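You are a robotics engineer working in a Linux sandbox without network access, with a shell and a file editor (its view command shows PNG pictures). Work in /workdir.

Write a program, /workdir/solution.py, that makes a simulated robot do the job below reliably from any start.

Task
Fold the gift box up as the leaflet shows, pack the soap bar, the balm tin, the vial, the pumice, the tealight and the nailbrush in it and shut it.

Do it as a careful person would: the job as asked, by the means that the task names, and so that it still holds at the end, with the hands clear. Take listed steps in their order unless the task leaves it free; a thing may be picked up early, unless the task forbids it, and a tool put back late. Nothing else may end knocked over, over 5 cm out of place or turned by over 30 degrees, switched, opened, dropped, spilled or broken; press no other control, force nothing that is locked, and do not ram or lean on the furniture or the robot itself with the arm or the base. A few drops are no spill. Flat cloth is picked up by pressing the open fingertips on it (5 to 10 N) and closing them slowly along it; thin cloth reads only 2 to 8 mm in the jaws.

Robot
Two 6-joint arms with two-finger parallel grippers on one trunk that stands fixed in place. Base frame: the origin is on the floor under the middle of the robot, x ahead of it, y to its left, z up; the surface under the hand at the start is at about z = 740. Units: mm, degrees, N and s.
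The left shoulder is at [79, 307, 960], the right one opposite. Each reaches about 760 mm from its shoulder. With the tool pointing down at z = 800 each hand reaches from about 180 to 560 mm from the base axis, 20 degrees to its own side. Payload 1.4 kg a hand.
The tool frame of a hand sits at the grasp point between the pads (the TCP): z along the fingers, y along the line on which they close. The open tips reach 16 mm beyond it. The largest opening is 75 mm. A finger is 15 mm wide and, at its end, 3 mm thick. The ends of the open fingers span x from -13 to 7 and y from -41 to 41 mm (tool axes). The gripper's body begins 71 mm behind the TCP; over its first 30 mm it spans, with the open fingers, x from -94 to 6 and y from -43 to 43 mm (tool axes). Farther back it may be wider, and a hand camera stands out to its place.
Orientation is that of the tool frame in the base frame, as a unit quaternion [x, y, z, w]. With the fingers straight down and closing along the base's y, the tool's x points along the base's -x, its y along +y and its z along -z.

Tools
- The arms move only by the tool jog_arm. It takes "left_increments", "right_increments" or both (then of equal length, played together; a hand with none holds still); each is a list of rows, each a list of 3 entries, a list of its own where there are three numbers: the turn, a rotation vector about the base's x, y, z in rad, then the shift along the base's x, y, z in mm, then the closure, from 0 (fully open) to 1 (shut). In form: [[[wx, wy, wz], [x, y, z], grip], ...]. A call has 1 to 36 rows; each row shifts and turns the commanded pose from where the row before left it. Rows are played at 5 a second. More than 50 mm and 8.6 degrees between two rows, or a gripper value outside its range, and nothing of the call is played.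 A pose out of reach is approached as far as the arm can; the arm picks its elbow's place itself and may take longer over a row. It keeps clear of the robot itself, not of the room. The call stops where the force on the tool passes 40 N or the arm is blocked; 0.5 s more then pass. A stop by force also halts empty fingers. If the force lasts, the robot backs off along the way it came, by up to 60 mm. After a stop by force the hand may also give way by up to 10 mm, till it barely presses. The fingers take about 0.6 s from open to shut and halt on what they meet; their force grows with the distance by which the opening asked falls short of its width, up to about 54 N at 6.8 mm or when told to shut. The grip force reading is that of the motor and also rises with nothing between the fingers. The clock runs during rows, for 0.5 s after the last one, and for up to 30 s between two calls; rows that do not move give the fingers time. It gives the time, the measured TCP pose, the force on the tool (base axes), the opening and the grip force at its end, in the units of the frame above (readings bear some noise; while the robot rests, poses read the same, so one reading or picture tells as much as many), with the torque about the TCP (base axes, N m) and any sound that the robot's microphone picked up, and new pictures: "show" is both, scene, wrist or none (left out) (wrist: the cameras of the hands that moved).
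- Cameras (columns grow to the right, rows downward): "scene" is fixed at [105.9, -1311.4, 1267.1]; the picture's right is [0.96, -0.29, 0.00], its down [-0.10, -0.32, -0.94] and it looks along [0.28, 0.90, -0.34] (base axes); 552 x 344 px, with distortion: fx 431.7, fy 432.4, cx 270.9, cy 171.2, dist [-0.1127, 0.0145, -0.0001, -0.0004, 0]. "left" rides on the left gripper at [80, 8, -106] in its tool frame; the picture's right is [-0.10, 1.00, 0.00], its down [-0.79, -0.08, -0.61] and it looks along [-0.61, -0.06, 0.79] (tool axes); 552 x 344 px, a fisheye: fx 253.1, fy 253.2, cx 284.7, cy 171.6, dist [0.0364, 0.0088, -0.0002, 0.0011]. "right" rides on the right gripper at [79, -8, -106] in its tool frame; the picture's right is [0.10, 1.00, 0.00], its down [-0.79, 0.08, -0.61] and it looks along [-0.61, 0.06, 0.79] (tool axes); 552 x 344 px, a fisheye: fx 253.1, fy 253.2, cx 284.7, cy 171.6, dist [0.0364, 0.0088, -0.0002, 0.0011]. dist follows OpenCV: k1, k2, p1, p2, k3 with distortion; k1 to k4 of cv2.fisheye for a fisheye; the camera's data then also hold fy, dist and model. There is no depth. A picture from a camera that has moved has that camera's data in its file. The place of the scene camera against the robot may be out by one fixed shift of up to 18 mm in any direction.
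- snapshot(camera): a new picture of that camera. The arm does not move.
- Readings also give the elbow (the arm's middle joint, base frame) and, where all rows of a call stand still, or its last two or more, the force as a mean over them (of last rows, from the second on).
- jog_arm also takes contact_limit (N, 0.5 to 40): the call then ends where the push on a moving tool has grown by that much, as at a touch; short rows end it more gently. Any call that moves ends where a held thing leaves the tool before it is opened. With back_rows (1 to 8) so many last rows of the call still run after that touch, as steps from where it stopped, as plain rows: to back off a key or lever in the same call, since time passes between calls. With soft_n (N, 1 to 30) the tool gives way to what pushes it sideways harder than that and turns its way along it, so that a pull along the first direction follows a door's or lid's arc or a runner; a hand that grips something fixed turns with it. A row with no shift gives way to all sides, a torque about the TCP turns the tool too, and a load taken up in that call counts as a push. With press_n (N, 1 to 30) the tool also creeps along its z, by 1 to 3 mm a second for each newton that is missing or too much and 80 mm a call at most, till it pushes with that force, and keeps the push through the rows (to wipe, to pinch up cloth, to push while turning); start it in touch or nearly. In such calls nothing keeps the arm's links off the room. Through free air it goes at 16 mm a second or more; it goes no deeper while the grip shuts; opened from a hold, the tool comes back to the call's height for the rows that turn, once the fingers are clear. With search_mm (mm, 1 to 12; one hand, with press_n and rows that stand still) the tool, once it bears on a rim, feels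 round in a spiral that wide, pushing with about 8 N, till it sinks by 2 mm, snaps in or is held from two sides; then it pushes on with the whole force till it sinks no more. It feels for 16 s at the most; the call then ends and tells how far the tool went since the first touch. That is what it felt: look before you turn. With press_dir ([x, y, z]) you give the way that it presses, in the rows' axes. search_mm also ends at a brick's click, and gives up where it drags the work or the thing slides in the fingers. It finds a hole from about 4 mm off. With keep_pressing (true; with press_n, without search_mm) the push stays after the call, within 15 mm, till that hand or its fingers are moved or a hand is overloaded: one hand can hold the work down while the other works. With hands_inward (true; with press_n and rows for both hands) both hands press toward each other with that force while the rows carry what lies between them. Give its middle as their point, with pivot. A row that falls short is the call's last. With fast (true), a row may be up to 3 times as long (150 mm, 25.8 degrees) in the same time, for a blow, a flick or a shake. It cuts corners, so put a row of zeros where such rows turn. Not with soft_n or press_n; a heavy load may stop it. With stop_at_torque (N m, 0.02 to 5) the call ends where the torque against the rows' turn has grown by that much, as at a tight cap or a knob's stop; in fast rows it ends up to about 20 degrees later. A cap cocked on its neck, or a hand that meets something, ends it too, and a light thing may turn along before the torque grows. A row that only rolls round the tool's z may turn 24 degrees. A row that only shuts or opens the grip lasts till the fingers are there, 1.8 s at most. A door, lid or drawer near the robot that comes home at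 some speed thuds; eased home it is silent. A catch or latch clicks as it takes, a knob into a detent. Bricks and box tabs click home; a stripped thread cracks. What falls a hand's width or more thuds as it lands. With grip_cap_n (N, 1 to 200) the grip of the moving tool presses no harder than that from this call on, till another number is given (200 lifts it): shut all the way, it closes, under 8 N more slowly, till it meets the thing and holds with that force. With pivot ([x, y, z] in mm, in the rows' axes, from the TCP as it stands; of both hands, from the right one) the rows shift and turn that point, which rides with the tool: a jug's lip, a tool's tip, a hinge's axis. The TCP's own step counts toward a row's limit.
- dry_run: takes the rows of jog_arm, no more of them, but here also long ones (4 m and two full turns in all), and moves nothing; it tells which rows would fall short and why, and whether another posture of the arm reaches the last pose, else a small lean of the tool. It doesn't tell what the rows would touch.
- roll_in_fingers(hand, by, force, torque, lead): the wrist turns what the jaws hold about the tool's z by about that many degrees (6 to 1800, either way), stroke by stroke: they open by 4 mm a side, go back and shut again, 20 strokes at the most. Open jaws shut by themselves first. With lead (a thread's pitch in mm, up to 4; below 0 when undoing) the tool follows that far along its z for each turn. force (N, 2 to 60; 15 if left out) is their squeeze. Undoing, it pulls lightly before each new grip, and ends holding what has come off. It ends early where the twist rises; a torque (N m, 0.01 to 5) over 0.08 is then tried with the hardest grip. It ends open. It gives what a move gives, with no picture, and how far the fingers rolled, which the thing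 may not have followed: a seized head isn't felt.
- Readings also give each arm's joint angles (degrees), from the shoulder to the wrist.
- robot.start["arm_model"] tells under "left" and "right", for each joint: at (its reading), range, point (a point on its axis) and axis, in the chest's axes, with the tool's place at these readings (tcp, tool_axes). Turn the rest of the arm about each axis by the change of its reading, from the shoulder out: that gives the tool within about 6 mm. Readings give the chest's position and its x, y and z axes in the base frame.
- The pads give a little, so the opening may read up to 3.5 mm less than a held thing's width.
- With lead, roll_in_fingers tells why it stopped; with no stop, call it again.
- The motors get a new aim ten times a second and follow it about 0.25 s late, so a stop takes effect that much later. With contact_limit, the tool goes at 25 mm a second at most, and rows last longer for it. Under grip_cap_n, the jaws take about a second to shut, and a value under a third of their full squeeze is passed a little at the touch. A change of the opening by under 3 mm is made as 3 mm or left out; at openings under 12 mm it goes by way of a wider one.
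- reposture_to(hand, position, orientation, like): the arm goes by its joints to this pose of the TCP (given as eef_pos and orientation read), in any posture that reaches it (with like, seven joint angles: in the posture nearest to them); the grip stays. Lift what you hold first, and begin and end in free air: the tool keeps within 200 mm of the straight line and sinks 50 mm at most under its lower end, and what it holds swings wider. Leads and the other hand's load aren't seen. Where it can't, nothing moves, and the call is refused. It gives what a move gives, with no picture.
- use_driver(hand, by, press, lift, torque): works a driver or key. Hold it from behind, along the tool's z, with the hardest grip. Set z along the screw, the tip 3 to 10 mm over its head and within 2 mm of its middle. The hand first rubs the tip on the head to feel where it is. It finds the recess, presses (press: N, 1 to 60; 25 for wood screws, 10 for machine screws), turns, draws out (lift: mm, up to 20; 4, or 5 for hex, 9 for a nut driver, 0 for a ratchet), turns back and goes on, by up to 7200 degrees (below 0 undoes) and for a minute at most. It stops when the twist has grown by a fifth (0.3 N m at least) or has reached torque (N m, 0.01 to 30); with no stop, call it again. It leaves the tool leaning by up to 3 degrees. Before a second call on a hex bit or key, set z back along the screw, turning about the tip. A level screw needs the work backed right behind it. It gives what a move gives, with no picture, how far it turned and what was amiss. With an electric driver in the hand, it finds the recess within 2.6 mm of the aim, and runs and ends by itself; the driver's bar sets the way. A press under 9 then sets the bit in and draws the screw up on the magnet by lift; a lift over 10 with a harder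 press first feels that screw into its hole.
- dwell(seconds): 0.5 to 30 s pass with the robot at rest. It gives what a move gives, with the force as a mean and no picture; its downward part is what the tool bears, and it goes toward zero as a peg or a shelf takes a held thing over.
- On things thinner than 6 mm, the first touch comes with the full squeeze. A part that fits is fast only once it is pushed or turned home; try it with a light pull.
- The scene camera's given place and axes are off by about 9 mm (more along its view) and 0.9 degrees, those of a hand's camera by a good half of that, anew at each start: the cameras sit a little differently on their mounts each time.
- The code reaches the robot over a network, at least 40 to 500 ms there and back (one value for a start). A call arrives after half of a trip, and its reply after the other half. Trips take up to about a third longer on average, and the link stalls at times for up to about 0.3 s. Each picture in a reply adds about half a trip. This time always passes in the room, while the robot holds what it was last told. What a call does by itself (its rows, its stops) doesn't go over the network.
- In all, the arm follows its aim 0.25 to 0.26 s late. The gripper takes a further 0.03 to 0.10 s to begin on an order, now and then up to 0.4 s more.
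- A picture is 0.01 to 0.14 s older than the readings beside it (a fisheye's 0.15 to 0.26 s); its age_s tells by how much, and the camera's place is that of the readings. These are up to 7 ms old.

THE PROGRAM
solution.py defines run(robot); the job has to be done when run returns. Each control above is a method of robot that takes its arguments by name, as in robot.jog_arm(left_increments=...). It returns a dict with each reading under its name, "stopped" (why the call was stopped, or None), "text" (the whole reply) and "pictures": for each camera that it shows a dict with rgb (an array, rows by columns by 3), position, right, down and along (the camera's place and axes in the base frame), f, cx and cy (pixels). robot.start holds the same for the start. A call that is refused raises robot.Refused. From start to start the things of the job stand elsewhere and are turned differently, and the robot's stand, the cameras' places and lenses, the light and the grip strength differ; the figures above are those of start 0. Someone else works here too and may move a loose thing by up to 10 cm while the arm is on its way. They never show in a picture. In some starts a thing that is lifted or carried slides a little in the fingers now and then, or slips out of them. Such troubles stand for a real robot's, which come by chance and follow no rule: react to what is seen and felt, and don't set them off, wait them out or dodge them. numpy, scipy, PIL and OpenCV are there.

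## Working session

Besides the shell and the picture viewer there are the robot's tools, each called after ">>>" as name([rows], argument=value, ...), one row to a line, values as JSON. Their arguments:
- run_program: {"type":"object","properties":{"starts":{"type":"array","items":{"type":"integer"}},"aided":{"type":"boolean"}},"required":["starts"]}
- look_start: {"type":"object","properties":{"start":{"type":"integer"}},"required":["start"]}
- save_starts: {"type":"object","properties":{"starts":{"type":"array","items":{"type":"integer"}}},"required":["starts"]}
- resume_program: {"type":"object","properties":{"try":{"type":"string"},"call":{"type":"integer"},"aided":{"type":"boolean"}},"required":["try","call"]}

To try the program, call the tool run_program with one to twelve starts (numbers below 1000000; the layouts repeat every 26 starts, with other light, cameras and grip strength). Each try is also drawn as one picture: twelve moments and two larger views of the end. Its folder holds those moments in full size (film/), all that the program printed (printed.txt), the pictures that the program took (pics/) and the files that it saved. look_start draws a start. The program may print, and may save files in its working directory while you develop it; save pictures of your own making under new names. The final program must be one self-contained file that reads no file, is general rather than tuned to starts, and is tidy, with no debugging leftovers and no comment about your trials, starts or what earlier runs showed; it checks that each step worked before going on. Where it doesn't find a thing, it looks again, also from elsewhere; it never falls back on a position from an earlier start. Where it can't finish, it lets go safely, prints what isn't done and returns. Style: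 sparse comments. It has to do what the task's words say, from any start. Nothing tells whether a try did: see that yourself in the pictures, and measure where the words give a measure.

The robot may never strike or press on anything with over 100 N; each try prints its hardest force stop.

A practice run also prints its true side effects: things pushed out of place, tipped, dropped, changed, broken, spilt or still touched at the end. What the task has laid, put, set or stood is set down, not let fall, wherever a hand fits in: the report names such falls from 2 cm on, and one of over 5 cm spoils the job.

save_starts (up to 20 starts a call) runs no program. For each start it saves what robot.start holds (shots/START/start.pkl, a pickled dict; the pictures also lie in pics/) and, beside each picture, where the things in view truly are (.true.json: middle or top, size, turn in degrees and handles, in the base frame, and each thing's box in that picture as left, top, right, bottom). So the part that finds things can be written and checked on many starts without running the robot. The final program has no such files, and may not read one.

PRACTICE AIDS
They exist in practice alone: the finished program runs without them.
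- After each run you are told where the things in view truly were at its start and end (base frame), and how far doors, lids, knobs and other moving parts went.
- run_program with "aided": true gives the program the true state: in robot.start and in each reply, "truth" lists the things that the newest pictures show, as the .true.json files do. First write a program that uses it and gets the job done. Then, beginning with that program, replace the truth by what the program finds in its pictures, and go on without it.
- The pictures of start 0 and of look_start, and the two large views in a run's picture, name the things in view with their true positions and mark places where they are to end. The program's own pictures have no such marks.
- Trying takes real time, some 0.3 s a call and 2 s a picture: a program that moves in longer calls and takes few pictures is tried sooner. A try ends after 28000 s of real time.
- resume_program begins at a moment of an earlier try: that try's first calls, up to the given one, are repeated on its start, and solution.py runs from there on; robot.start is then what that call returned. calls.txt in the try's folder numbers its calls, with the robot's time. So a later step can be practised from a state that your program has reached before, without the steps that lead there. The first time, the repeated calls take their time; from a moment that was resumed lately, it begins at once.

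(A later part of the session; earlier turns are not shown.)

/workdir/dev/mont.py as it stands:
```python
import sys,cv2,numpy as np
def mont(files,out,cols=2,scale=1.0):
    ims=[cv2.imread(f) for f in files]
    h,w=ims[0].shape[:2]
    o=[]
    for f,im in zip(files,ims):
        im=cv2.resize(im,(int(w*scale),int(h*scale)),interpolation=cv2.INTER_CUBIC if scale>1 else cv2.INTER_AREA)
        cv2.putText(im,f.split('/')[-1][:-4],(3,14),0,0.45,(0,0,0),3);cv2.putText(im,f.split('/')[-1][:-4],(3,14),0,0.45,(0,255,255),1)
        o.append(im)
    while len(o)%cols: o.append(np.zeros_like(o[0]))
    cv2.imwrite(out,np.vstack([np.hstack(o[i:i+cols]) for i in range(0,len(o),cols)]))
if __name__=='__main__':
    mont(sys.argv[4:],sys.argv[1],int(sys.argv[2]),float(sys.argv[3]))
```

```bash
cd /workdir; for s in 350 359; do echo "=== $s"; awk '/===== 9/,0' runs/079_start$s/log.txt | grep -v '^  File\|^    \S\|^    \s' | cut -c1-250 | head -90; done
```

```text
=== 350
===== 9 pack the things
 spotted 401 right pumi[426,-385,748 94 0.83]d9,-6 teal[512,-366,748 0 0.88]d12,-6 | not soap0.07 balm0.23 vial0.16 nail0.30
 plan right [34, 0, 3] None 12
 spotted 404 right pumi[425,-385,748 94 0.77]d8,-6 | not soap0.07 balm0.16 vial0.17 teal0.12 nail0.24
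around pumice t980 c409 r tip[95,-383,8] lag[-1,0,-0] P[0.1,-0.2,-0.3] w59.6 
gripped t984 c410 r tip[96,-383,8] lag[-0,0,-0] P[-0.1,0.0,-0.1] w35.5 
down t997 c417 r tip[32,-3,0] lag[-3,-3,-3] P[0.3,0.1,-0.9] w35.5 back=31 top=82
 saw 423 right 337,-3,-1 d6.9,-5.2,-0.5 n105 0.91 back=32±1.3(31) lid=12±1.9
 spotted 423 right pumi[368,-3,743 -2 0.80]d7,-3 | not soap0.03 balm0.01 vial0.09 teal0.10 nail0.27
 spotted 426 right teal[511,-367,748 0 0.91]d11,-7 nail[599,-348,748 110 0.36]d16,-6 | not soap0.08 balm0.18 vial0.17 pumi0.24
 plan right [-34, -56, 3] None 12
 spotted 429 right teal[510,-369,748 0 0.93]d10,-9 | not soap0.05 balm0.16 vial0.12 pumi0.15 nail0.19
around tealight t1027 c431 r tip[182,-360,8] lag[-0,1,0] P[0.1,-0.0,-0.4] w61.4 lid=14
gripped t1031 c432 r tip[182,-361,8] lag[0,1,0] P[-0.1,0.1,-0.9] w37.0 
down t1040 c436 r tip[-37,-58,0] lag[-4,-2,-3] P[0.0,-0.2,0.6] w37.0 
 saw 442 right 337,-3,-2 d7.2,-4.8,-0.6 n117 0.85 back=35±1.4(31) lid=7±3.1(14)
 spotted 442 right teal[296,-62,743 0 0.87]d6,-4 pumi[368,-4,743 -2 0.79]d7,-4 | not soap0.04 balm0.01 vial0.08 nail0.23
 spotted 445 right nail[602,-351,748 110 0.59]d19,-9 | not soap0.06 balm0.18 vial0.14 pumi0.28 teal0.12
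 plan right [28, -56, 3] None 12
 spotted 448 right nail[608,-356,748 108 0.57]d25,-14 | not soap0.07 balm0.16 vial0.16 pumi0.19 teal0.05
around nailbrush t1071 c451 r tip[280,-345,11] lag[-1,0,3] P[0.2,0.3,-0.7] w52.2 
gripped t1075 c452 r tip[280,-345,10] lag[-1,-0,2] P[-0.0,0.4,-0.5] w27.4 
   >> 454 stopped in row 13 (right hand): the arm was blocked; the commanded pose is now the measured one
TROUBLE a move was stopped: stopped in row 13 (right hand): the arm was blocked; the commanded pose is now the measured one t1082 c456 box[345.0,40.0,3.0] back=34
 spotted 462 right teal[315,-26,743 0 0.84]d8,-2 pumi[382,38,743 2 0.52]d7,-2 | not soap0.07 balm0.11 vial0.25 nail0.40
 spotted 465 right teal[315,-27,743 0 0.83]d8,-3 pumi[382,37,743 2 0.70]d7,-3 | not soap0.06 balm0.08 vial0.24 nail0.37
 spotted 468 right teal[315,-27,743 0 0.81]d8,-3 pumi[382,37,743 2 0.69]d7,-3 | not soap0.06 balm0.09 vial0.25 nail0.38
 spotted 471 right teal[314,-26,743 0 0.84]d7,-2 pumi[382,38,743 2 0.61]d7,-2 | not soap0.07 balm0.07 vial0.14 nail0.27
 spotted 475 left teal[315,-26,743 0 0.83]d8,-2 pumi[383,38,743 2 0.74]d8,-2 | not soap0.06 balm0.04 vial0.15 nail0.25
 spotted 478 right  | not soap0.05 balm0.21 vial0.16 pumi0.20 teal0.05 nail0.25
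 spotted 482 left vial[342,221,748 308 0.53]d10,-2 pumi[383,39,743 2 0.74]d8,-1 teal[315,-26,743 0 0.80]d8,-2 | not soap0.05 balm0.19 nail0.26
 spotted 486 right pumi[382,36,743 2 0.78]d7,-4 teal[314,-28,743 0 0.83]d7,-4 nail[348,-82,743 4 0.32]d7,10 | not soap0.05 balm0.06 vial0.13
 spotted 489 right teal[314,-26,743 0 0.85]d7,-2 nail[346,-97,743 8 0.38]d5,-5 | not soap0.06 balm0.04 vial0.13 pumi0.34
 plan right [28, -56, 3] None 9
 spotted 492 right teal[314,-27,743 0 0.59]d7,-3 nail[338,-97,743 6 0.38]d-3,-5 | not soap0.04 balm0.06 vial0.15 pumi0.17
   >> 497 stopped in row 5 (right hand): the force on the tool passed its limit at 45 N (the readings are from after the stop); the commanded pose is now the measured one
TROUBLE a move was stopped: stopped in row 5 (right hand): the force on the tool passed its limit at 45 N (the readings are from after the stop); the commanded pose is now the measured one t1162 c499 box[345.0,41.0,3.0] sideR=92
 spotted 505 right teal[315,-26,743 0 0.84]d7,-2 pumi[383,38,743 2 0.65]d7,-2 nail[343,-97,743 6 0.37]d2,-5 | not soap0.05 balm0.06 vial0.14
 plan right [28, -56, 3] None 10
 spotted 508 right nail[339,-97,743 6 0.39]d-2,-5 teal[313,-27,743 0 0.44]d5,-3 | not soap0.05 balm0.05 vial0.13 pumi0.18
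around nailbrush t1185 c513 r tip[8,-96,5] lag[3,-2,2] P[0.3,1.9,-2.8] w51.8 box[345.0,52.0,4.0] 
gripped t1189 c514 r tip[5,-88,1] lag[1,6,-2] P[-0.3,-0.3,1.5] w18.5 
TROUBLE the right hand does not feel the nailbrush between its fingers t1189 c514 
 spotted 520 right teal[315,-13,743 0 0.82]d8,-3 | not soap0.09 balm0.08 vial0.27 pumi0.26 nail0.33
 spotted 523 right teal[314,-13,743 0 0.76]d7,-3 pumi[381,53,743 2 0.52]d5,-1 nail[339,-91,743 8 0.32]d-1,-4 | not soap0.11 balm0.07 vial0.16
 spotted 526 right teal[315,-14,743 0 0.83]d8,-4 nail[343,-90,743 2 0.34]d3,-3 pumi[383,45,743 -6 0.41]d7,-9 | not soap0.05 balm0.06 vial0.17
 plan right [28, -56, 3] None 6
 spotted 529 right nail[336,-91,743 8 0.35]d-4,-4 | not soap0.07 balm0.08 vial0.21 pumi0.26 teal0.21
around nailbrush t1224 c533 r tip[-1,-91,3] lag[-2,-3,-0] P[0.4,0.6,-1.0] w51.4 box[345.0,53.0,4.0] 
gripped t1228 c534 r tip[0,-89,1] lag[-1,-1,-2] P[-0.3,-0.2,1.1] w18.5 
TROUBLE the right hand does not feel the nailbrush between its fingers t1228 c534 
 spotted 540 right teal[315,-13,743 0 0.83]d8,-3 nail[346,-96,743 4 0.37]d5,-6 pumi[383,45,743 -6 0.39]d7,-10 | not soap0.05 balm0.04 vial0.13
 plan right [28, -56, 3] None 10
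 spotted 543 right nail[337,-94,743 4 0.37]d-4,-4 | not soap0.06 balm0.05 vial0.14 pumi0.15 teal0.04
around nailbrush t1252 c546 r tip[2,-95,8] lag[-0,-4,5] P[1.1,1.2,-4.4] w51.4 
gripped t1257 c547 r tip[2,-91,2] lag[-1,-0,-1] P[-0.1,-0.4,0.8] w18.5 
TROUBLE the right hand does not feel the nailbrush between its fingers t1257 c547 
Traceback (most recent call last):
<run_path>.Trouble: the right hand does not feel the nailbrush between its fingers

=== 359
===== 9 pack the things
 spotted 366 right nail[466,-316,748 108 0.72]d6,-1 teal[550,-298,748 0 0.90]d7,-1 | not soap0.05 balm0.20 vial0.15 pumi0.22
 plan right [-22, -56, 3] None 12
 spotted 369 right nail[466,-314,748 108 0.72]d6,1 | not soap0.06 balm0.20 vial0.17 pumi0.21 teal0.06
around nailbrush t884 c374 r tip[137,-312,6] lag[-2,-0,-2] P[-0.4,-0.0,1.3] w51.7 back=33
gripped t888 c375 r tip[138,-312,6] lag[-1,-0,-2] P[-0.3,0.0,0.2] w27.4 
down t899 c381 r tip[-26,-60,-0] lag[-4,-4,-3] P[0.1,0.4,-0.1] w27.4 top=84
 saw 387 right 331,-0,-1 d1.3,0.9,-0.2 n148 0.77 back=33±1.2(34) lid=10±1.5
 spotted 387 right nail[302,-61,743 -2 0.73]d1,-0 | not soap0.04 balm0.04 vial0.09 pumi0.17 teal0.10
 spotted 390 right teal[550,-298,748 0 0.92]d7,-1 pumi[634,-280,748 94 0.63] | not soap0.07 balm0.19 vial0.22 nail0.27
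 plan right [40, -56, 3] None 10
 spotted 393 right teal[548,-298,748 0 0.91]d5,-1 | not soap0.05 balm0.18 vial0.14 pumi0.14 nail0.20
around tealight t930 c398 r tip[220,-293,7] lag[-3,0,-1] P[0.1,0.1,0.2] w61.9 
gripped t934 c399 r tip[222,-293,7] lag[-0,0,-1] P[-0.3,0.1,0.6] w36.9 
down t946 c406 r tip[35,-61,1] lag[-5,-5,-2] P[0.5,0.4,-1.7] w36.9 bearL=87
 saw 412 right 332,-1,-1 d1.3,-1.1,-0.3 n143 0.80 back=31±1.2(34) lid=14±1.5
 spotted 412 right nail[304,-61,743 0 0.70]d2,-1 teal[364,-63,743 0 0.88]d3,-1 | not soap0.04 balm0.03 vial0.12 pumi0.15
 spotted 415 right pumi[631,-278,748 94 0.75] | not soap0.06 balm0.19 vial0.18 teal0.06 nail0.24
 plan right [145, -311, 8] None 12
 spotted 418 right pumi[634,-280,748 94 0.71]d8,0 | not soap0.08 balm0.20 vial0.19 teal0.06 nail0.29
around pumice t976 c423 r tip[307,-271,7] lag[-1,0,-1] P[-1.3,0.0,1.1] w74.9 box[331.0,0.0,-1.0] 
gripped t979 c424 r tip[308,-272,7] lag[-0,-0,-1] P[-0.3,0.4,-0.1] w55.9 
TROUBLE the right hand does not feel the pumice between its fingers t979 c424 
 spotted 430 right pumi[631,-279,748 94 0.76]d4,1 | not soap0.05 balm0.18 vial0.18 teal0.07 nail0.24
 plan right [145, -311, 8] None 12
 spotted 433 right pumi[634,-280,748 94 0.72]d7,0 | not soap0.07 balm0.19 vial0.19 teal0.06 nail0.28
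around pumice t1002 c438 r tip[307,-271,7] lag[-1,0,-1] P[-0.3,0.1,0.1] w74.9 
gripped t1006 c439 r tip[307,-271,7] lag[-1,0,-1] P[-0.4,0.2,0.3] w55.9 
TROUBLE the right hand does not feel the pumice between its fingers t1006 c439 
 spotted 445 right pumi[631,-279,748 94 0.78]d4,1 | not soap0.07 balm0.23 vial0.19 teal0.05 nail0.25
 plan right [145, -311, 8] None 12
 spotted 448 right pumi[633,-279,748 94 0.71]d6,1 | not soap0.08 balm0.19 vial0.19 teal0.06 nail0.28
around pumice t1029 c453 r tip[306,-271,7] lag[-1,-0,-1] P[-0.7,0.2,0.4] w74.9 
gripped t1033 c454 r tip[308,-271,7] lag[1,0,-1] P[-0.8,0.1,0.2] w55.9 
TROUBLE the right hand does not feel the pumice between its fingers t1033 c454 
 spotted 460 right pumi[631,-277,748 94 0.78]d4,1 | not soap0.06 balm0.22 vial0.19 teal0.05 nail0.24
 plan right [145, -311, 8] None 12
 spotted 463 right pumi[633,-278,748 94 0.70]d6,0 | not soap0.09 balm0.20 vial0.19 teal0.06 nail0.26
around pumice t1057 c468 r tip[306,-270,7] lag[-2,-0,-1] P[-1.2,-0.1,0.9] w74.9 
gripped t1060 c469 r tip[307,-270,7] lag[0,-1,-1] P[-0.6,0.0,-0.0] w55.9 
TROUBLE the right hand does not feel the pumice between its fingers t1060 c469 
 spotted 475 right pumi[631,-278,748 94 0.75]d4,0 | not soap0.08 balm0.24 vial0.19 teal0.09 nail0.25
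 plan right [145, -311, 8] None 12
 spotted 478 right pumi[633,-279,748 94 0.72]d6,-1 | not soap0.09 balm0.21 vial0.18 teal0.06 nail0.24
around pumice t1083 c482 r tip[305,-271,7] lag[-2,0,-1] P[-0.4,0.0,0.1] w74.9 
gripped t1086 c483 r tip[306,-272,7] lag[-1,-1,-1] P[-0.9,0.1,0.5] w55.9 
TROUBLE the right hand does not feel the pumice between its fingers t1086 c483 
 spotted 489 right pumi[632,-280,748 94 0.76]d4,-1 | not soap0.07 balm0.22 vial0.19 teal0.07 nail0.24
 plan right [145, -311, 8] None 12
 spotted 492 right pumi[634,-280,748 94 0.71]d6,-1 | not soap0.08 balm0.20 vial0.19 teal0.06 nail0.26
around pumice t1109 c496 r tip[308,-272,7] lag[-0,-0,-1] P[-0.8,0.1,0.2] w74.9 
gripped t1113 c497 r tip[309,-272,7] lag[0,-0,-1] P[0.1,0.3,-0.9] w55.9 
TROUBLE the right hand does not feel the pumice between its fingers t1113 c497 
 spotted 503 right pumi[636,-280,748 94 0.58]d8,0 | not soap0.08 balm0.17 vial0.21 teal0.09 nail0.27
 plan right [145, -311, 8] None 12
 spotted 506 right pumi[634,-281,748 94 0.73]d6,-1 | not soap0.08 balm0.21 vial0.19 teal0.06 nail0.26
around pumice t1136 c511 r tip[305,-273,7] lag[-3,-0,-1] P[-0.1,0.2,-0.3] w74.9 
gripped t1139 c512 r tip[308,-273,7] lag[-0,-1,-1] P[-0.8,0.3,0.1] w55.9 
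TROUBLE the right hand does not feel the pumice between its fingers t1139 c512 
Traceback (most recent call last):
<run_path>.Trouble: the right hand does not feel the pumice between its fingers
```

```bash
cd /workdir; for s in 339 340 342 344 348 349 352 353 357 358; do echo "=== $s"; awk '/===== 10/,0' runs/079_start$s/log.txt | grep -E '^(over|pinched|low|180 5|TROUBLE| saw|   >>)' | cut -c1-170; done
```

```text
=== 339
over t1274 c519 r tip[-29,-31,96] lag[1,-1,-1] P[-1.0,0.4,-0.1] w72.0 box[326.0,-12.0,-6.0] lid=65
pinched t1280 c523 r tip[-33,-33,92] lag[-3,-3,-5] P[-0.6,-0.0,0.8] w26.6 box[336.0,-13.0,-4.0] flap=91 lid=76
low t1284 c525 r tip[-37,-33,71] lag[0,-3,-4] P[-1.8,0.1,-0.1] w28.7 box[338.0,-13.0,-4.0] flap=95 lid=84
180 5 -6 t1291 c529 r tip[-39,-32,46] lag[1,-2,-6] P[-1.1,0.1,-0.8] w60.1 flap=88 lid=92
 saw 535 right 336,-11,-5 d3.7,2.6,-0.3 n226 0.75 back=88±0.4(90) lid=90±0.5(92)
=== 340
over t1280 c520 l tip[-32,27,96] lag[-2,-3,-2] P[-0.0,0.2,-2.1] w71.8 box[330.0,-2.0,1.0] lid=65
pinched t1286 c524 l tip[-36,31,91] lag[-6,1,-7] P[1.4,0.0,-1.0] w27.8 box[339.0,-2.0,-1.0] flap=95 lid=76
low t1290 c526 l tip[-42,32,70] lag[-4,2,-5] P[1.9,-0.2,-2.3] w27.5 box[340.0,-2.0,-1.0] flap=93 lid=85
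180 5 -7 t1298 c530 l tip[-41,28,46] lag[-2,-2,-7] P[-0.2,0.3,-2.4] w60.5 flap=88 lid=92
 saw 536 left 331,1,1 d-0.8,1.4,-0.0 n213 0.87 back=86±0.7(87) lid=91±0.8(92)
=== 342
over t1308 c553 r tip[-30,-30,96] lag[-0,0,-2] P[-0.9,0.1,-0.4] w71.6 box[329.0,2.0,-3.0] top=83 lid=65
pinched t1313 c557 r tip[-34,-32,92] lag[-4,-2,-6] P[0.1,0.2,0.4] w28.1 box[336.0,1.0,-1.0] flap=101 lid=75
low t1317 c559 r tip[-40,-32,69] lag[-3,-2,-6] P[-0.2,0.2,-0.2] w27.7 box[339.0,1.0,-1.0] flap=95 lid=85
180 5 -7 t1324 c563 r tip[-39,-29,46] lag[1,1,-7] P[-0.7,-0.1,-1.7] w59.8 flap=88 lid=92
 saw 570 left 330,1,-2 d-3.6,-0.4,-0.1 n248 0.87 back=86±0.4(87) lid=91±0.5(92)
=== 344
over t1187 c534 l tip[-31,31,100] lag[-1,1,3] P[-0.2,-0.0,-2.0] w71.8 box[328.0,1.0,0.0] lid=63
pinched t1193 c538 l tip[-35,33,95] lag[-5,3,-3] P[0.9,-0.1,-0.8] w28.3 box[335.0,1.0,-1.0] flap=100 lid=74
low t1197 c540 l tip[-42,33,69] lag[-4,3,-5] P[0.3,-0.0,-0.5] w28.3 box[338.0,1.0,-1.0] flap=94 lid=85
180 5 -4 t1203 c544 l tip[-41,32,49] lag[-1,2,-4] P[-0.4,-0.0,-2.9] w59.8 flap=90 lid=91
 saw 550 left 337,4,-1 d0.7,2.5,0.4 n248 0.85 back=90±0.4(91) lid=87±0.4(92)
=== 348
over t1136 c506 r tip[-32,-30,96] lag[-2,-0,-1] P[-0.8,-0.2,-0.2] w72.0 box[332.0,-13.0,-2.0] lid=65
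pinched t1142 c510 r tip[-38,-33,92] lag[-8,-3,-6] P[2.3,-0.1,-2.0] w27.6 box[340.0,-14.0,1.0] flap=95 lid=76
low t1145 c512 r tip[-42,-33,70] lag[-5,-3,-5] P[1.9,0.5,-1.8] w27.4 box[343.0,-13.0,1.0] flap=92 lid=85
180 5 -4 t1152 c516 r tip[-41,-28,48] lag[-1,2,-4] P[-0.3,-0.5,-3.0] w60.0 lid=92 wingR=88
 saw 522 right 332,-15,-1 d-3.4,-0.5,-0.1 n212 0.84 back=89±0.6(90) lid=88±0.7(92)
=== 349
over t1323 c529 r tip[-31,-31,97] lag[-1,-1,-1] P[-1.1,-0.0,-0.0] w71.8 box[354.0,-10.0,-1.0] lid=66 inner=92
pinched t1329 c533 r tip[-35,-35,91] lag[-5,-5,-7] P[-0.4,-0.0,0.8] w28.6 box[357.0,-11.0,-1.0] flap=94 lid=76
low t1333 c535 r tip[-41,-34,72] lag[-3,-4,-3] P[0.8,0.2,-1.5] w28.3 box[358.0,-11.0,-1.0] lid=84
180 5 -4 t1341 c539 r tip[-41,-31,48] lag[-1,-1,-4] P[-0.9,-0.4,-1.3] w59.5 lid=92
 saw 545 right 350,-7,-1 d-5.8,3.8,0.6 n211 0.81 back=89±0.4(90) lid=89±0.5(92)
=== 352
over t1248 c506 r tip[-33,-29,98] lag[-3,1,1] P[-0.1,-0.4,-1.9] w72.0 box[346.0,-3.0,-1.0] top=83 lid=66
pinched t1254 c510 r tip[-37,-33,94] lag[-7,-3,-4] P[2.2,0.0,-1.8] w28.8 box[350.0,-4.0,0.0] flap=88 lid=75
low t1258 c512 r tip[-42,-32,72] lag[-4,-2,-2] P[2.4,0.5,-2.5] w28.8 box[352.0,-4.0,0.0] flap=94 lid=84
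180 5 -5 t1266 c516 r tip[-43,-30,48] lag[-3,-0,-5] P[-0.3,-0.5,-2.5] w60.4 flap=89 lid=92
 saw 522 right 338,-6,-1 d-6.8,-1.1,-0.3 n216 0.84 back=86±0.5(87) lid=91±0.6(92)
=== 353
over t1261 c512 l tip[-31,31,96] lag[-1,1,-2] P[-0.8,-0.1,-0.0] w71.8 box[349.0,2.0,2.0] lid=66
pinched t1268 c516 l tip[-36,34,90] lag[-6,4,-7] P[0.3,-0.1,0.2] w27.1 box[356.0,2.0,0.0] flap=92 lid=76
low t1271 c518 l tip[-40,33,71] lag[-3,3,-4] P[0.5,0.1,-1.8] w26.9 box[358.0,2.0,0.0] flap=96 lid=84
180 5 -7 t1278 c522 l tip[-41,30,46] lag[-2,0,-7] P[-0.8,0.4,-1.2] w60.3 lid=92 wingL=88
 saw 528 left 345,6,1 d-5.8,3.0,-0.2 n205 0.82 back=86±0.7(89) lid=91±0.8(93)
=== 357
over t1332 c586 l tip[-31,29,96] lag[-1,-1,-1] P[-0.5,0.1,-1.5] w71.7 box[336.0,-1.0,1.0] lid=65
pinched t1337 c590 l tip[-36,32,91] lag[-6,2,-7] P[1.3,-0.1,-0.9] w27.5 box[340.0,0.0,0.0] flap=106 lid=76
low t1341 c592 l tip[-40,32,69] lag[-3,2,-6] P[0.5,-0.2,-1.1] w27.2 box[345.0,0.0,0.0] flap=102 lid=85
180 5 -6 t1348 c596 l tip[-41,29,46] lag[-1,-1,-6] P[-0.5,0.3,-2.5] w60.2 flap=88 lid=92
 saw 602 left 334,-1,1 d-4.0,-2.5,-0.5 n222 0.94 back=87±0.6(87) lid=90±0.7(92)
=== 358
over t1198 c522 r tip[-31,-32,98] lag[-1,-2,-0] P[-0.7,0.2,-0.7] w72.0 box[327.0,-13.0,-3.0] top=85 lid=63
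pinched t1203 c526 r tip[-35,-34,93] lag[-5,-4,-5] P[0.5,0.4,-0.1] w27.6 box[332.0,-14.0,-1.0] flap=122 lid=74
low t1207 c528 r tip[-41,-33,68] lag[-3,-3,-6] P[-0.3,0.1,-0.1] w27.8 box[335.0,-14.0,-1.0] flap=120 lid=84
180 5 -6 t1214 c532 r tip[-41,-31,47] lag[-1,-1,-6] P[-0.9,-0.2,-1.5] w60.5 flap=88 lid=92
 saw 538 right 325,-17,-3 d-1.1,-2.7,0.1 n216 0.92 back=86±0.6(87) lid=91±0.7(92)
```

```bash
cd /workdir; ls runs/079_start350 | tail -40 | tr '\n' ' '; sed -n '445,458p' runs/079_start350/calls.txt | cut -c1-260; python dev/mont.py tmp/m.png 2 1.5 runs/079_start350/saw0426s.jpg runs/079_start350/saw0445s.jpg runs/079_start350/saw0448s.jpg runs/079_start350/saw0489s.jpg; cat src/g_survey.py
```

```text
saw0448s.jpg saw0448s.pkl saw0462s.jpg saw0462s.pkl saw0465s.jpg saw0465s.pkl saw0468s.jpg saw0468s.pkl saw0471s.jpg saw0471s.pkl saw0475s.jpg saw0475s.pkl saw0478s.jpg saw0478s.pkl saw0482s.jpg saw0482s.pkl saw0486s.jpg saw0486s.pkl saw0489s.jpg saw0489s.pkl saw0492s.jpg saw0492s.pkl saw0505s.jpg saw0505s.pkl saw0508s.jpg saw0508s.pkl saw0520s.jpg saw0520s.pkl saw0523s.jpg saw0523s.pkl saw0526s.jpg saw0526s.pkl saw0529s.jpg saw0529s.pkl saw0540s.jpg saw0540s.pkl saw0543s.jpg saw0543s.pkl solution.py takes.pkl 445 1059.5 s snapshot
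446 1063.4 s jog_arm
447 1065.4 s dwell
448 1065.5 s snapshot
449 1068.5 s jog_arm
450 1069.4 s jog_arm
451 1071.3 s jog_arm
452 1075.2 s jog_arm
453 1076.8 s jog_arm
454 1080.7 s jog_arm
455 1081.5 s reposture_to
456 1082.4 s reposture_to
457 1083.9 s jog_arm
458 1085.8 s jog_arm


# ---------------------------------------------------------------- the things to pack

COLOURS = dict(cream=(245, 243, 228), green=(140, 185, 146), orange=(245, 196, 122), yellow=(228, 203, 145), label=(238, 215, 207),
               white=(242, 240, 240), grey=(210, 207, 199), lilac=(242, 214, 252), bristle=(122, 114, 98), wood=(208, 179, 132))
# Sizes, the height of its pattern, the least match that counts, and the pattern's parts: colour, place, length, width (0: a disc).
Thing = namedtuple("Thing", "long wide high mark least parts")
THINGS = {
    "soap bar": Thing(55, 36, 19, 19, 0.28, (("cream", 0, 55, 35), ("green", 0, 24, 35))),
    "balm tin": Thing(41, 41, 18, 18, 0.4, (("orange", 0, 38, 0),)),
    "vial": Thing(61, 30, 18, 17, 0.34, (("yellow", 6, 45, 27), ("label", 6, 29, 16), ("white", -24, 14, 15))),
    "pumice": Thing(56, 36, 19, 14, 0.5, (("grey", 0, 55, 35),)),
    "tealight": Thing(38, 38, 16, 15, 0.55, (("lilac", 0, 38, 0),)),
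    "nailbrush": Thing(62, 28, 19, 15, 0.42, (("bristle", 0, 56, 22),)),
}
BOARD, BOARD_TOP = vec(130, 60), TABLE + 8
# Where a thing lies (x, y and the height that it rests on), its heading, and how well its pattern matched.
Spot = namedtuple("Spot", "at turn score")


def likeness(rgb, colour, white):
    """How much each colour is like a named one, from 0 to 1, in a picture that clips at white."""
    seen = np.minimum(rgb, white)
    gain = (seen[..., 1] + 1) / min(COLOURS[colour][1], white[1])
    (red, blue), (red0, blue0) = tints(seen), tints(np.minimum(np.multiply.outer(gain, COLOURS[colour]), white))
    light = np.log(gain) / np.where(gain > 1, 0.28, 0.8 if colour == "bristle" else 0.4)
    return np.exp(-((red - red0) ** 2 + (blue - blue0) ** 2) / (2 * 0.1 ** 2) - light ** 2 / 2).astype(np.float32)


def square(middle, reach, cell):
    steps = np.arange(-round(reach / cell), round(reach / cell) + 1) * cell
    return np.stack(np.meshgrid(steps, steps, indexing="ij"), -1) + middle


def edge_ways(layers, cell, faint):
    """For each cell a vector at twice its edge's heading, of about unit length unless the edge is faint."""
    gx, gy = np.gradient(ndimage.gaussian_filter(layers, (0, 1.5 / cell, 1.5 / cell)), cell, axis=(1, 2))
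    ways = ((gx + 1j * gy) ** 2).sum(0) / ((gx ** 2 + gy ** 2).sum(0) + faint ** 2)
    return np.dstack([ways.real, ways.imag]).astype(np.float32)


@lru_cache(maxsize=None)
def pattern(name, yaw, cell):
    """Kernels for a thing's edges and for each of its coloured parts."""
    along, across = np.moveaxis(square(0, 38, cell) @ rz(yaw)[:2, :2], -1, 0)
    masks = []
    for _, at, long, wide in THINGS[name].parts:
        out = np.maximum(np.abs(along - at) - long / 2, np.abs(across) - wide / 2) if wide else np.hypot(along - at, across) - long / 2
        inside = np.clip(0.5 - out / cell, 0, 1).astype(np.float32)
        masks = [mask * (1 - inside) for mask in masks] + [inside]
    ways = edge_ways(np.array(masks), cell, 0.3)
    return ways / np.linalg.norm(ways, axis=-1).sum(), [mask / mask.sum() for mask in masks]


def match_thing(name, pic, camera, middle, reach, cell, yaws, taken):
    thing, best, places = THINGS[name], Spot(middle, 0, 0), square(middle[:2], reach, cell)
    rgb, shown = from_above(pic, camera, square(middle[:2], reach + 38, cell), middle[2] + thing.mark)
    ways = edge_ways(np.array([*tints(rgb), 0.5 * np.log(rgb.mean(-1) + 20)]), cell, 0.012) * shown[..., None]
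    likes = [likeness(rgb, part[0], pic.white) * shown for part in thing.parts]
    free = np.all([np.linalg.norm(places - at[:2], axis=-1) > 25 for at in taken], 0)
    for yaw in yaws if thing.long > thing.wide else (0,):
        edges, masks = pattern(name, int(yaw), cell)
        colours = np.maximum([cv2.matchTemplate(like, mask, cv2.TM_CCORR) for like, mask in zip(likes, masks)], 0)
        score = cv2.matchTemplate(ways, edges, cv2.TM_CCORR) * colours.prod(0) ** (0.4 / len(masks)) * free
        if score.max() > best.score:
            best = Spot(vec(*places[np.unravel_index(score.argmax(), score.shape)], middle[2]), yaw, score.max())
    return best


def spot_thing(name, pic, camera, middle, reach, taken):
    """The best match for a thing within reach of a place, lying at that place's height and not on places taken."""
    rough = match_thing(name, pic, camera, middle, reach, 2, range(0, 360, 12), taken)
    return match_thing(name, pic, camera, rough.at, 4, 1, rough.turn + np.arange(-10, 11, 2), taken)


def corners(half):
    return half * vec((1, 1), (-1, 1), (-1, -1), (1, -1))


class Surveyor(Looker):
    """Knows where the boards, the things on them and whatever else is on the table lie."""

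    def __init__(self, robot):
        super().__init__(robot)
        self.boards, self.spots = [], {}

    def find_boards(self):
        wood = self.votes(lambda rgb, pic: (likeness(rgb, "wood", pic.white) > 0.5) - 1.0 * is_table(rgb), BOARD_TOP)
        self.boards = []
        for _ in range(2):
            share, at = best_match(wood, [corners(BOARD)], range(0, 180, 2))
            if share > 0.35:
                self.boards.append(Block(at[:2], at[2], BOARD, BOARD_TOP))
                wood[beyond(self.boards[-1], GRID) < 0] = -1

    def find_clutter(self):
        """Blocks round all that stands on the table besides the blank, the boards and the things."""
        votes = self.votes(lambda rgb, pic: is_table(rgb) - 0.02 * (is_ground(rgb) | is_card(rgb)))
        parts = ndimage.label(ndimage.binary_opening(votes > 0, iterations=2))[0]
        table = np.argwhere(parts == np.bincount(parts[parts > 0]).argmax())
        top = cv2.fillConvexPoly(np.zeros(votes.shape, np.uint8), cv2.convexHull(table[:, ::-1].astype(np.int32)), 1)
        flat = (GRID - self.box[:2]) @ rz(self.box[2])[:2, :2]
        known = [outside(name, flat) for name in PANELS] + [beyond(block, GRID) for block in self.boards]
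        known += [np.linalg.norm(GRID - spot.at[:2], axis=-1) - 35 for spot in self.spots.values()]
        parts, count = ndimage.label(ndimage.binary_opening((votes < 0) & (top > 0) & (np.min(known, 0) > 10), iterations=3))
        blocks = []
        for k in range(1, count + 1):
            at, size, angle = cv2.minAreaRect(GRID[parts == k].astype(np.float32))
            half = vec(*size) / 2 + 4
            blocks += [Block(vec(*at), angle, half, TABLE + 45), Block(vec(*at), angle, np.maximum(half - 25, 0), TABLE + min(120, 2 * min(half)))]
        return blocks

    def in_tray(self, at, margin=0):
        return (np.abs(self.to_box(at)[0][:2] - (2, 0)) < vec(72, 103) - margin).all()

    def spot_things(self, arm, pic, middle, reach):
        """Note the things that a picture shows near a place, and name them."""
        camera, seen = arm.camera(), []

        def find(name):
            taken = [self.spots[n].at for n in seen]
            spot = spot_thing(name, pic, camera, vec(*middle[:2], TABLE + 5), reach, taken)
            around = square(spot.at[:2], 44, 4)
            rgb = from_above(pic, camera, around, BOARD_TOP)[0][np.linalg.norm(around - spot.at[:2], axis=-1) > 36]
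            wood = (likeness(rgb, "wood", pic.white) > 0.5).mean() > 0.3
            height = TABLE + CARD if self.in_tray(spot.at) else BOARD_TOP if wood else TABLE
            spot = spot_thing(name, pic, camera, vec(*spot.at[:2], height), 8, taken)
            moved = np.linalg.norm((spot.at - self.spots[name].at)[:2]) if name in self.spots else 50
            return spot.score / THINGS[name].least * np.interp(moved, (10, 20, 130, 200), (1.4, 1, 1, 0.8)), spot

        found = {name: find(name) for name in THINGS}
        while found and found[name := max(found, key=lambda n: found[n][0])][0] > 1:
            self.set_spot(name, found.pop(name)[1])
            seen.append(name)
            found.update({n: find(n) for n, (_, spot) in found.items() if np.linalg.norm((spot.at - self.spots[name].at)[:2]) < 25})
        self.spotted(arm, pic, {**{n: f[1] for n, f in found.items()}, **{n: self.spots[n] for n in seen}}, seen)
        return seen

    def spotted(self, *a):
        pass

    def set_spot(self, name, spot):
        thing, self.spots[name] = THINGS[name], spot
        self.blocks[name] = Block(spot.at[:2], spot.turn, vec(thing.long, thing.wide) / 2, spot.at[2] + thing.high)

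    def nearest_arm(self, at):
        return self.left if at[1] > self.box[1] / 2 else self.right

    def look_for_things(self, arm, place, far, reach, shun=()):
        if self.in_tray(place, -60):
            self.park(self.other(arm))
        aim, yaw = self.view(arm, self.to_box(vec(*place[:2], BOARD_TOP + 10))[0], far, 0, 0, shun=shun)
        return self.spot_things(arm, self.photograph(arm, aim), place, reach), yaw

    def search(self, names, near):
        """Look for things near a place first, then over the box, then all over the table, with either camera."""
        places = sorted((vec(x, y, TABLE) for x in (300, 450, 600) for y in range(-525, 526, 150)), key=lambda p: np.linalg.norm(p[:2] - near[:2]))
        looks = [(self.nearest_arm(p), p) for p in [near, *places[:4], self.to_world(np.zeros(3))[0], *places[4:]]]
        looks.insert(3, (self.other(looks[0][0]), near))
        for arm, place in looks:
            try:
                names = set(names) - set(self.look_for_things(arm, place, 290, 150)[0])
            except Trouble:
                continue
            if not names:
                return
        raise Trouble("not to be found: " + ", ".join(sorted(names)))

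    def survey(self):
        self.blocks["unknown"] = Block(WORK[:2], 0, vec(900, 900), TABLE + 30)
        self.find_box()
        self.calibrate()
        self.find_boards()
        for board in self.boards:
            self.look_for_things(self.nearest_arm(board.at), vec(*board.at, TABLE), 290, 130)
        missing = [name for name in THINGS if name not in self.spots]
        if missing:
            bare = min(self.boards or [TRUNK], key=lambda b: sum(beyond(b, spot.at[:2]) < 0 for spot in self.spots.values()))
            self.search(missing, vec(*bare.at, TABLE))
        del self.blocks["unknown"]
        self.blocks.update(enumerate(self.boards + self.find_clutter()))
```

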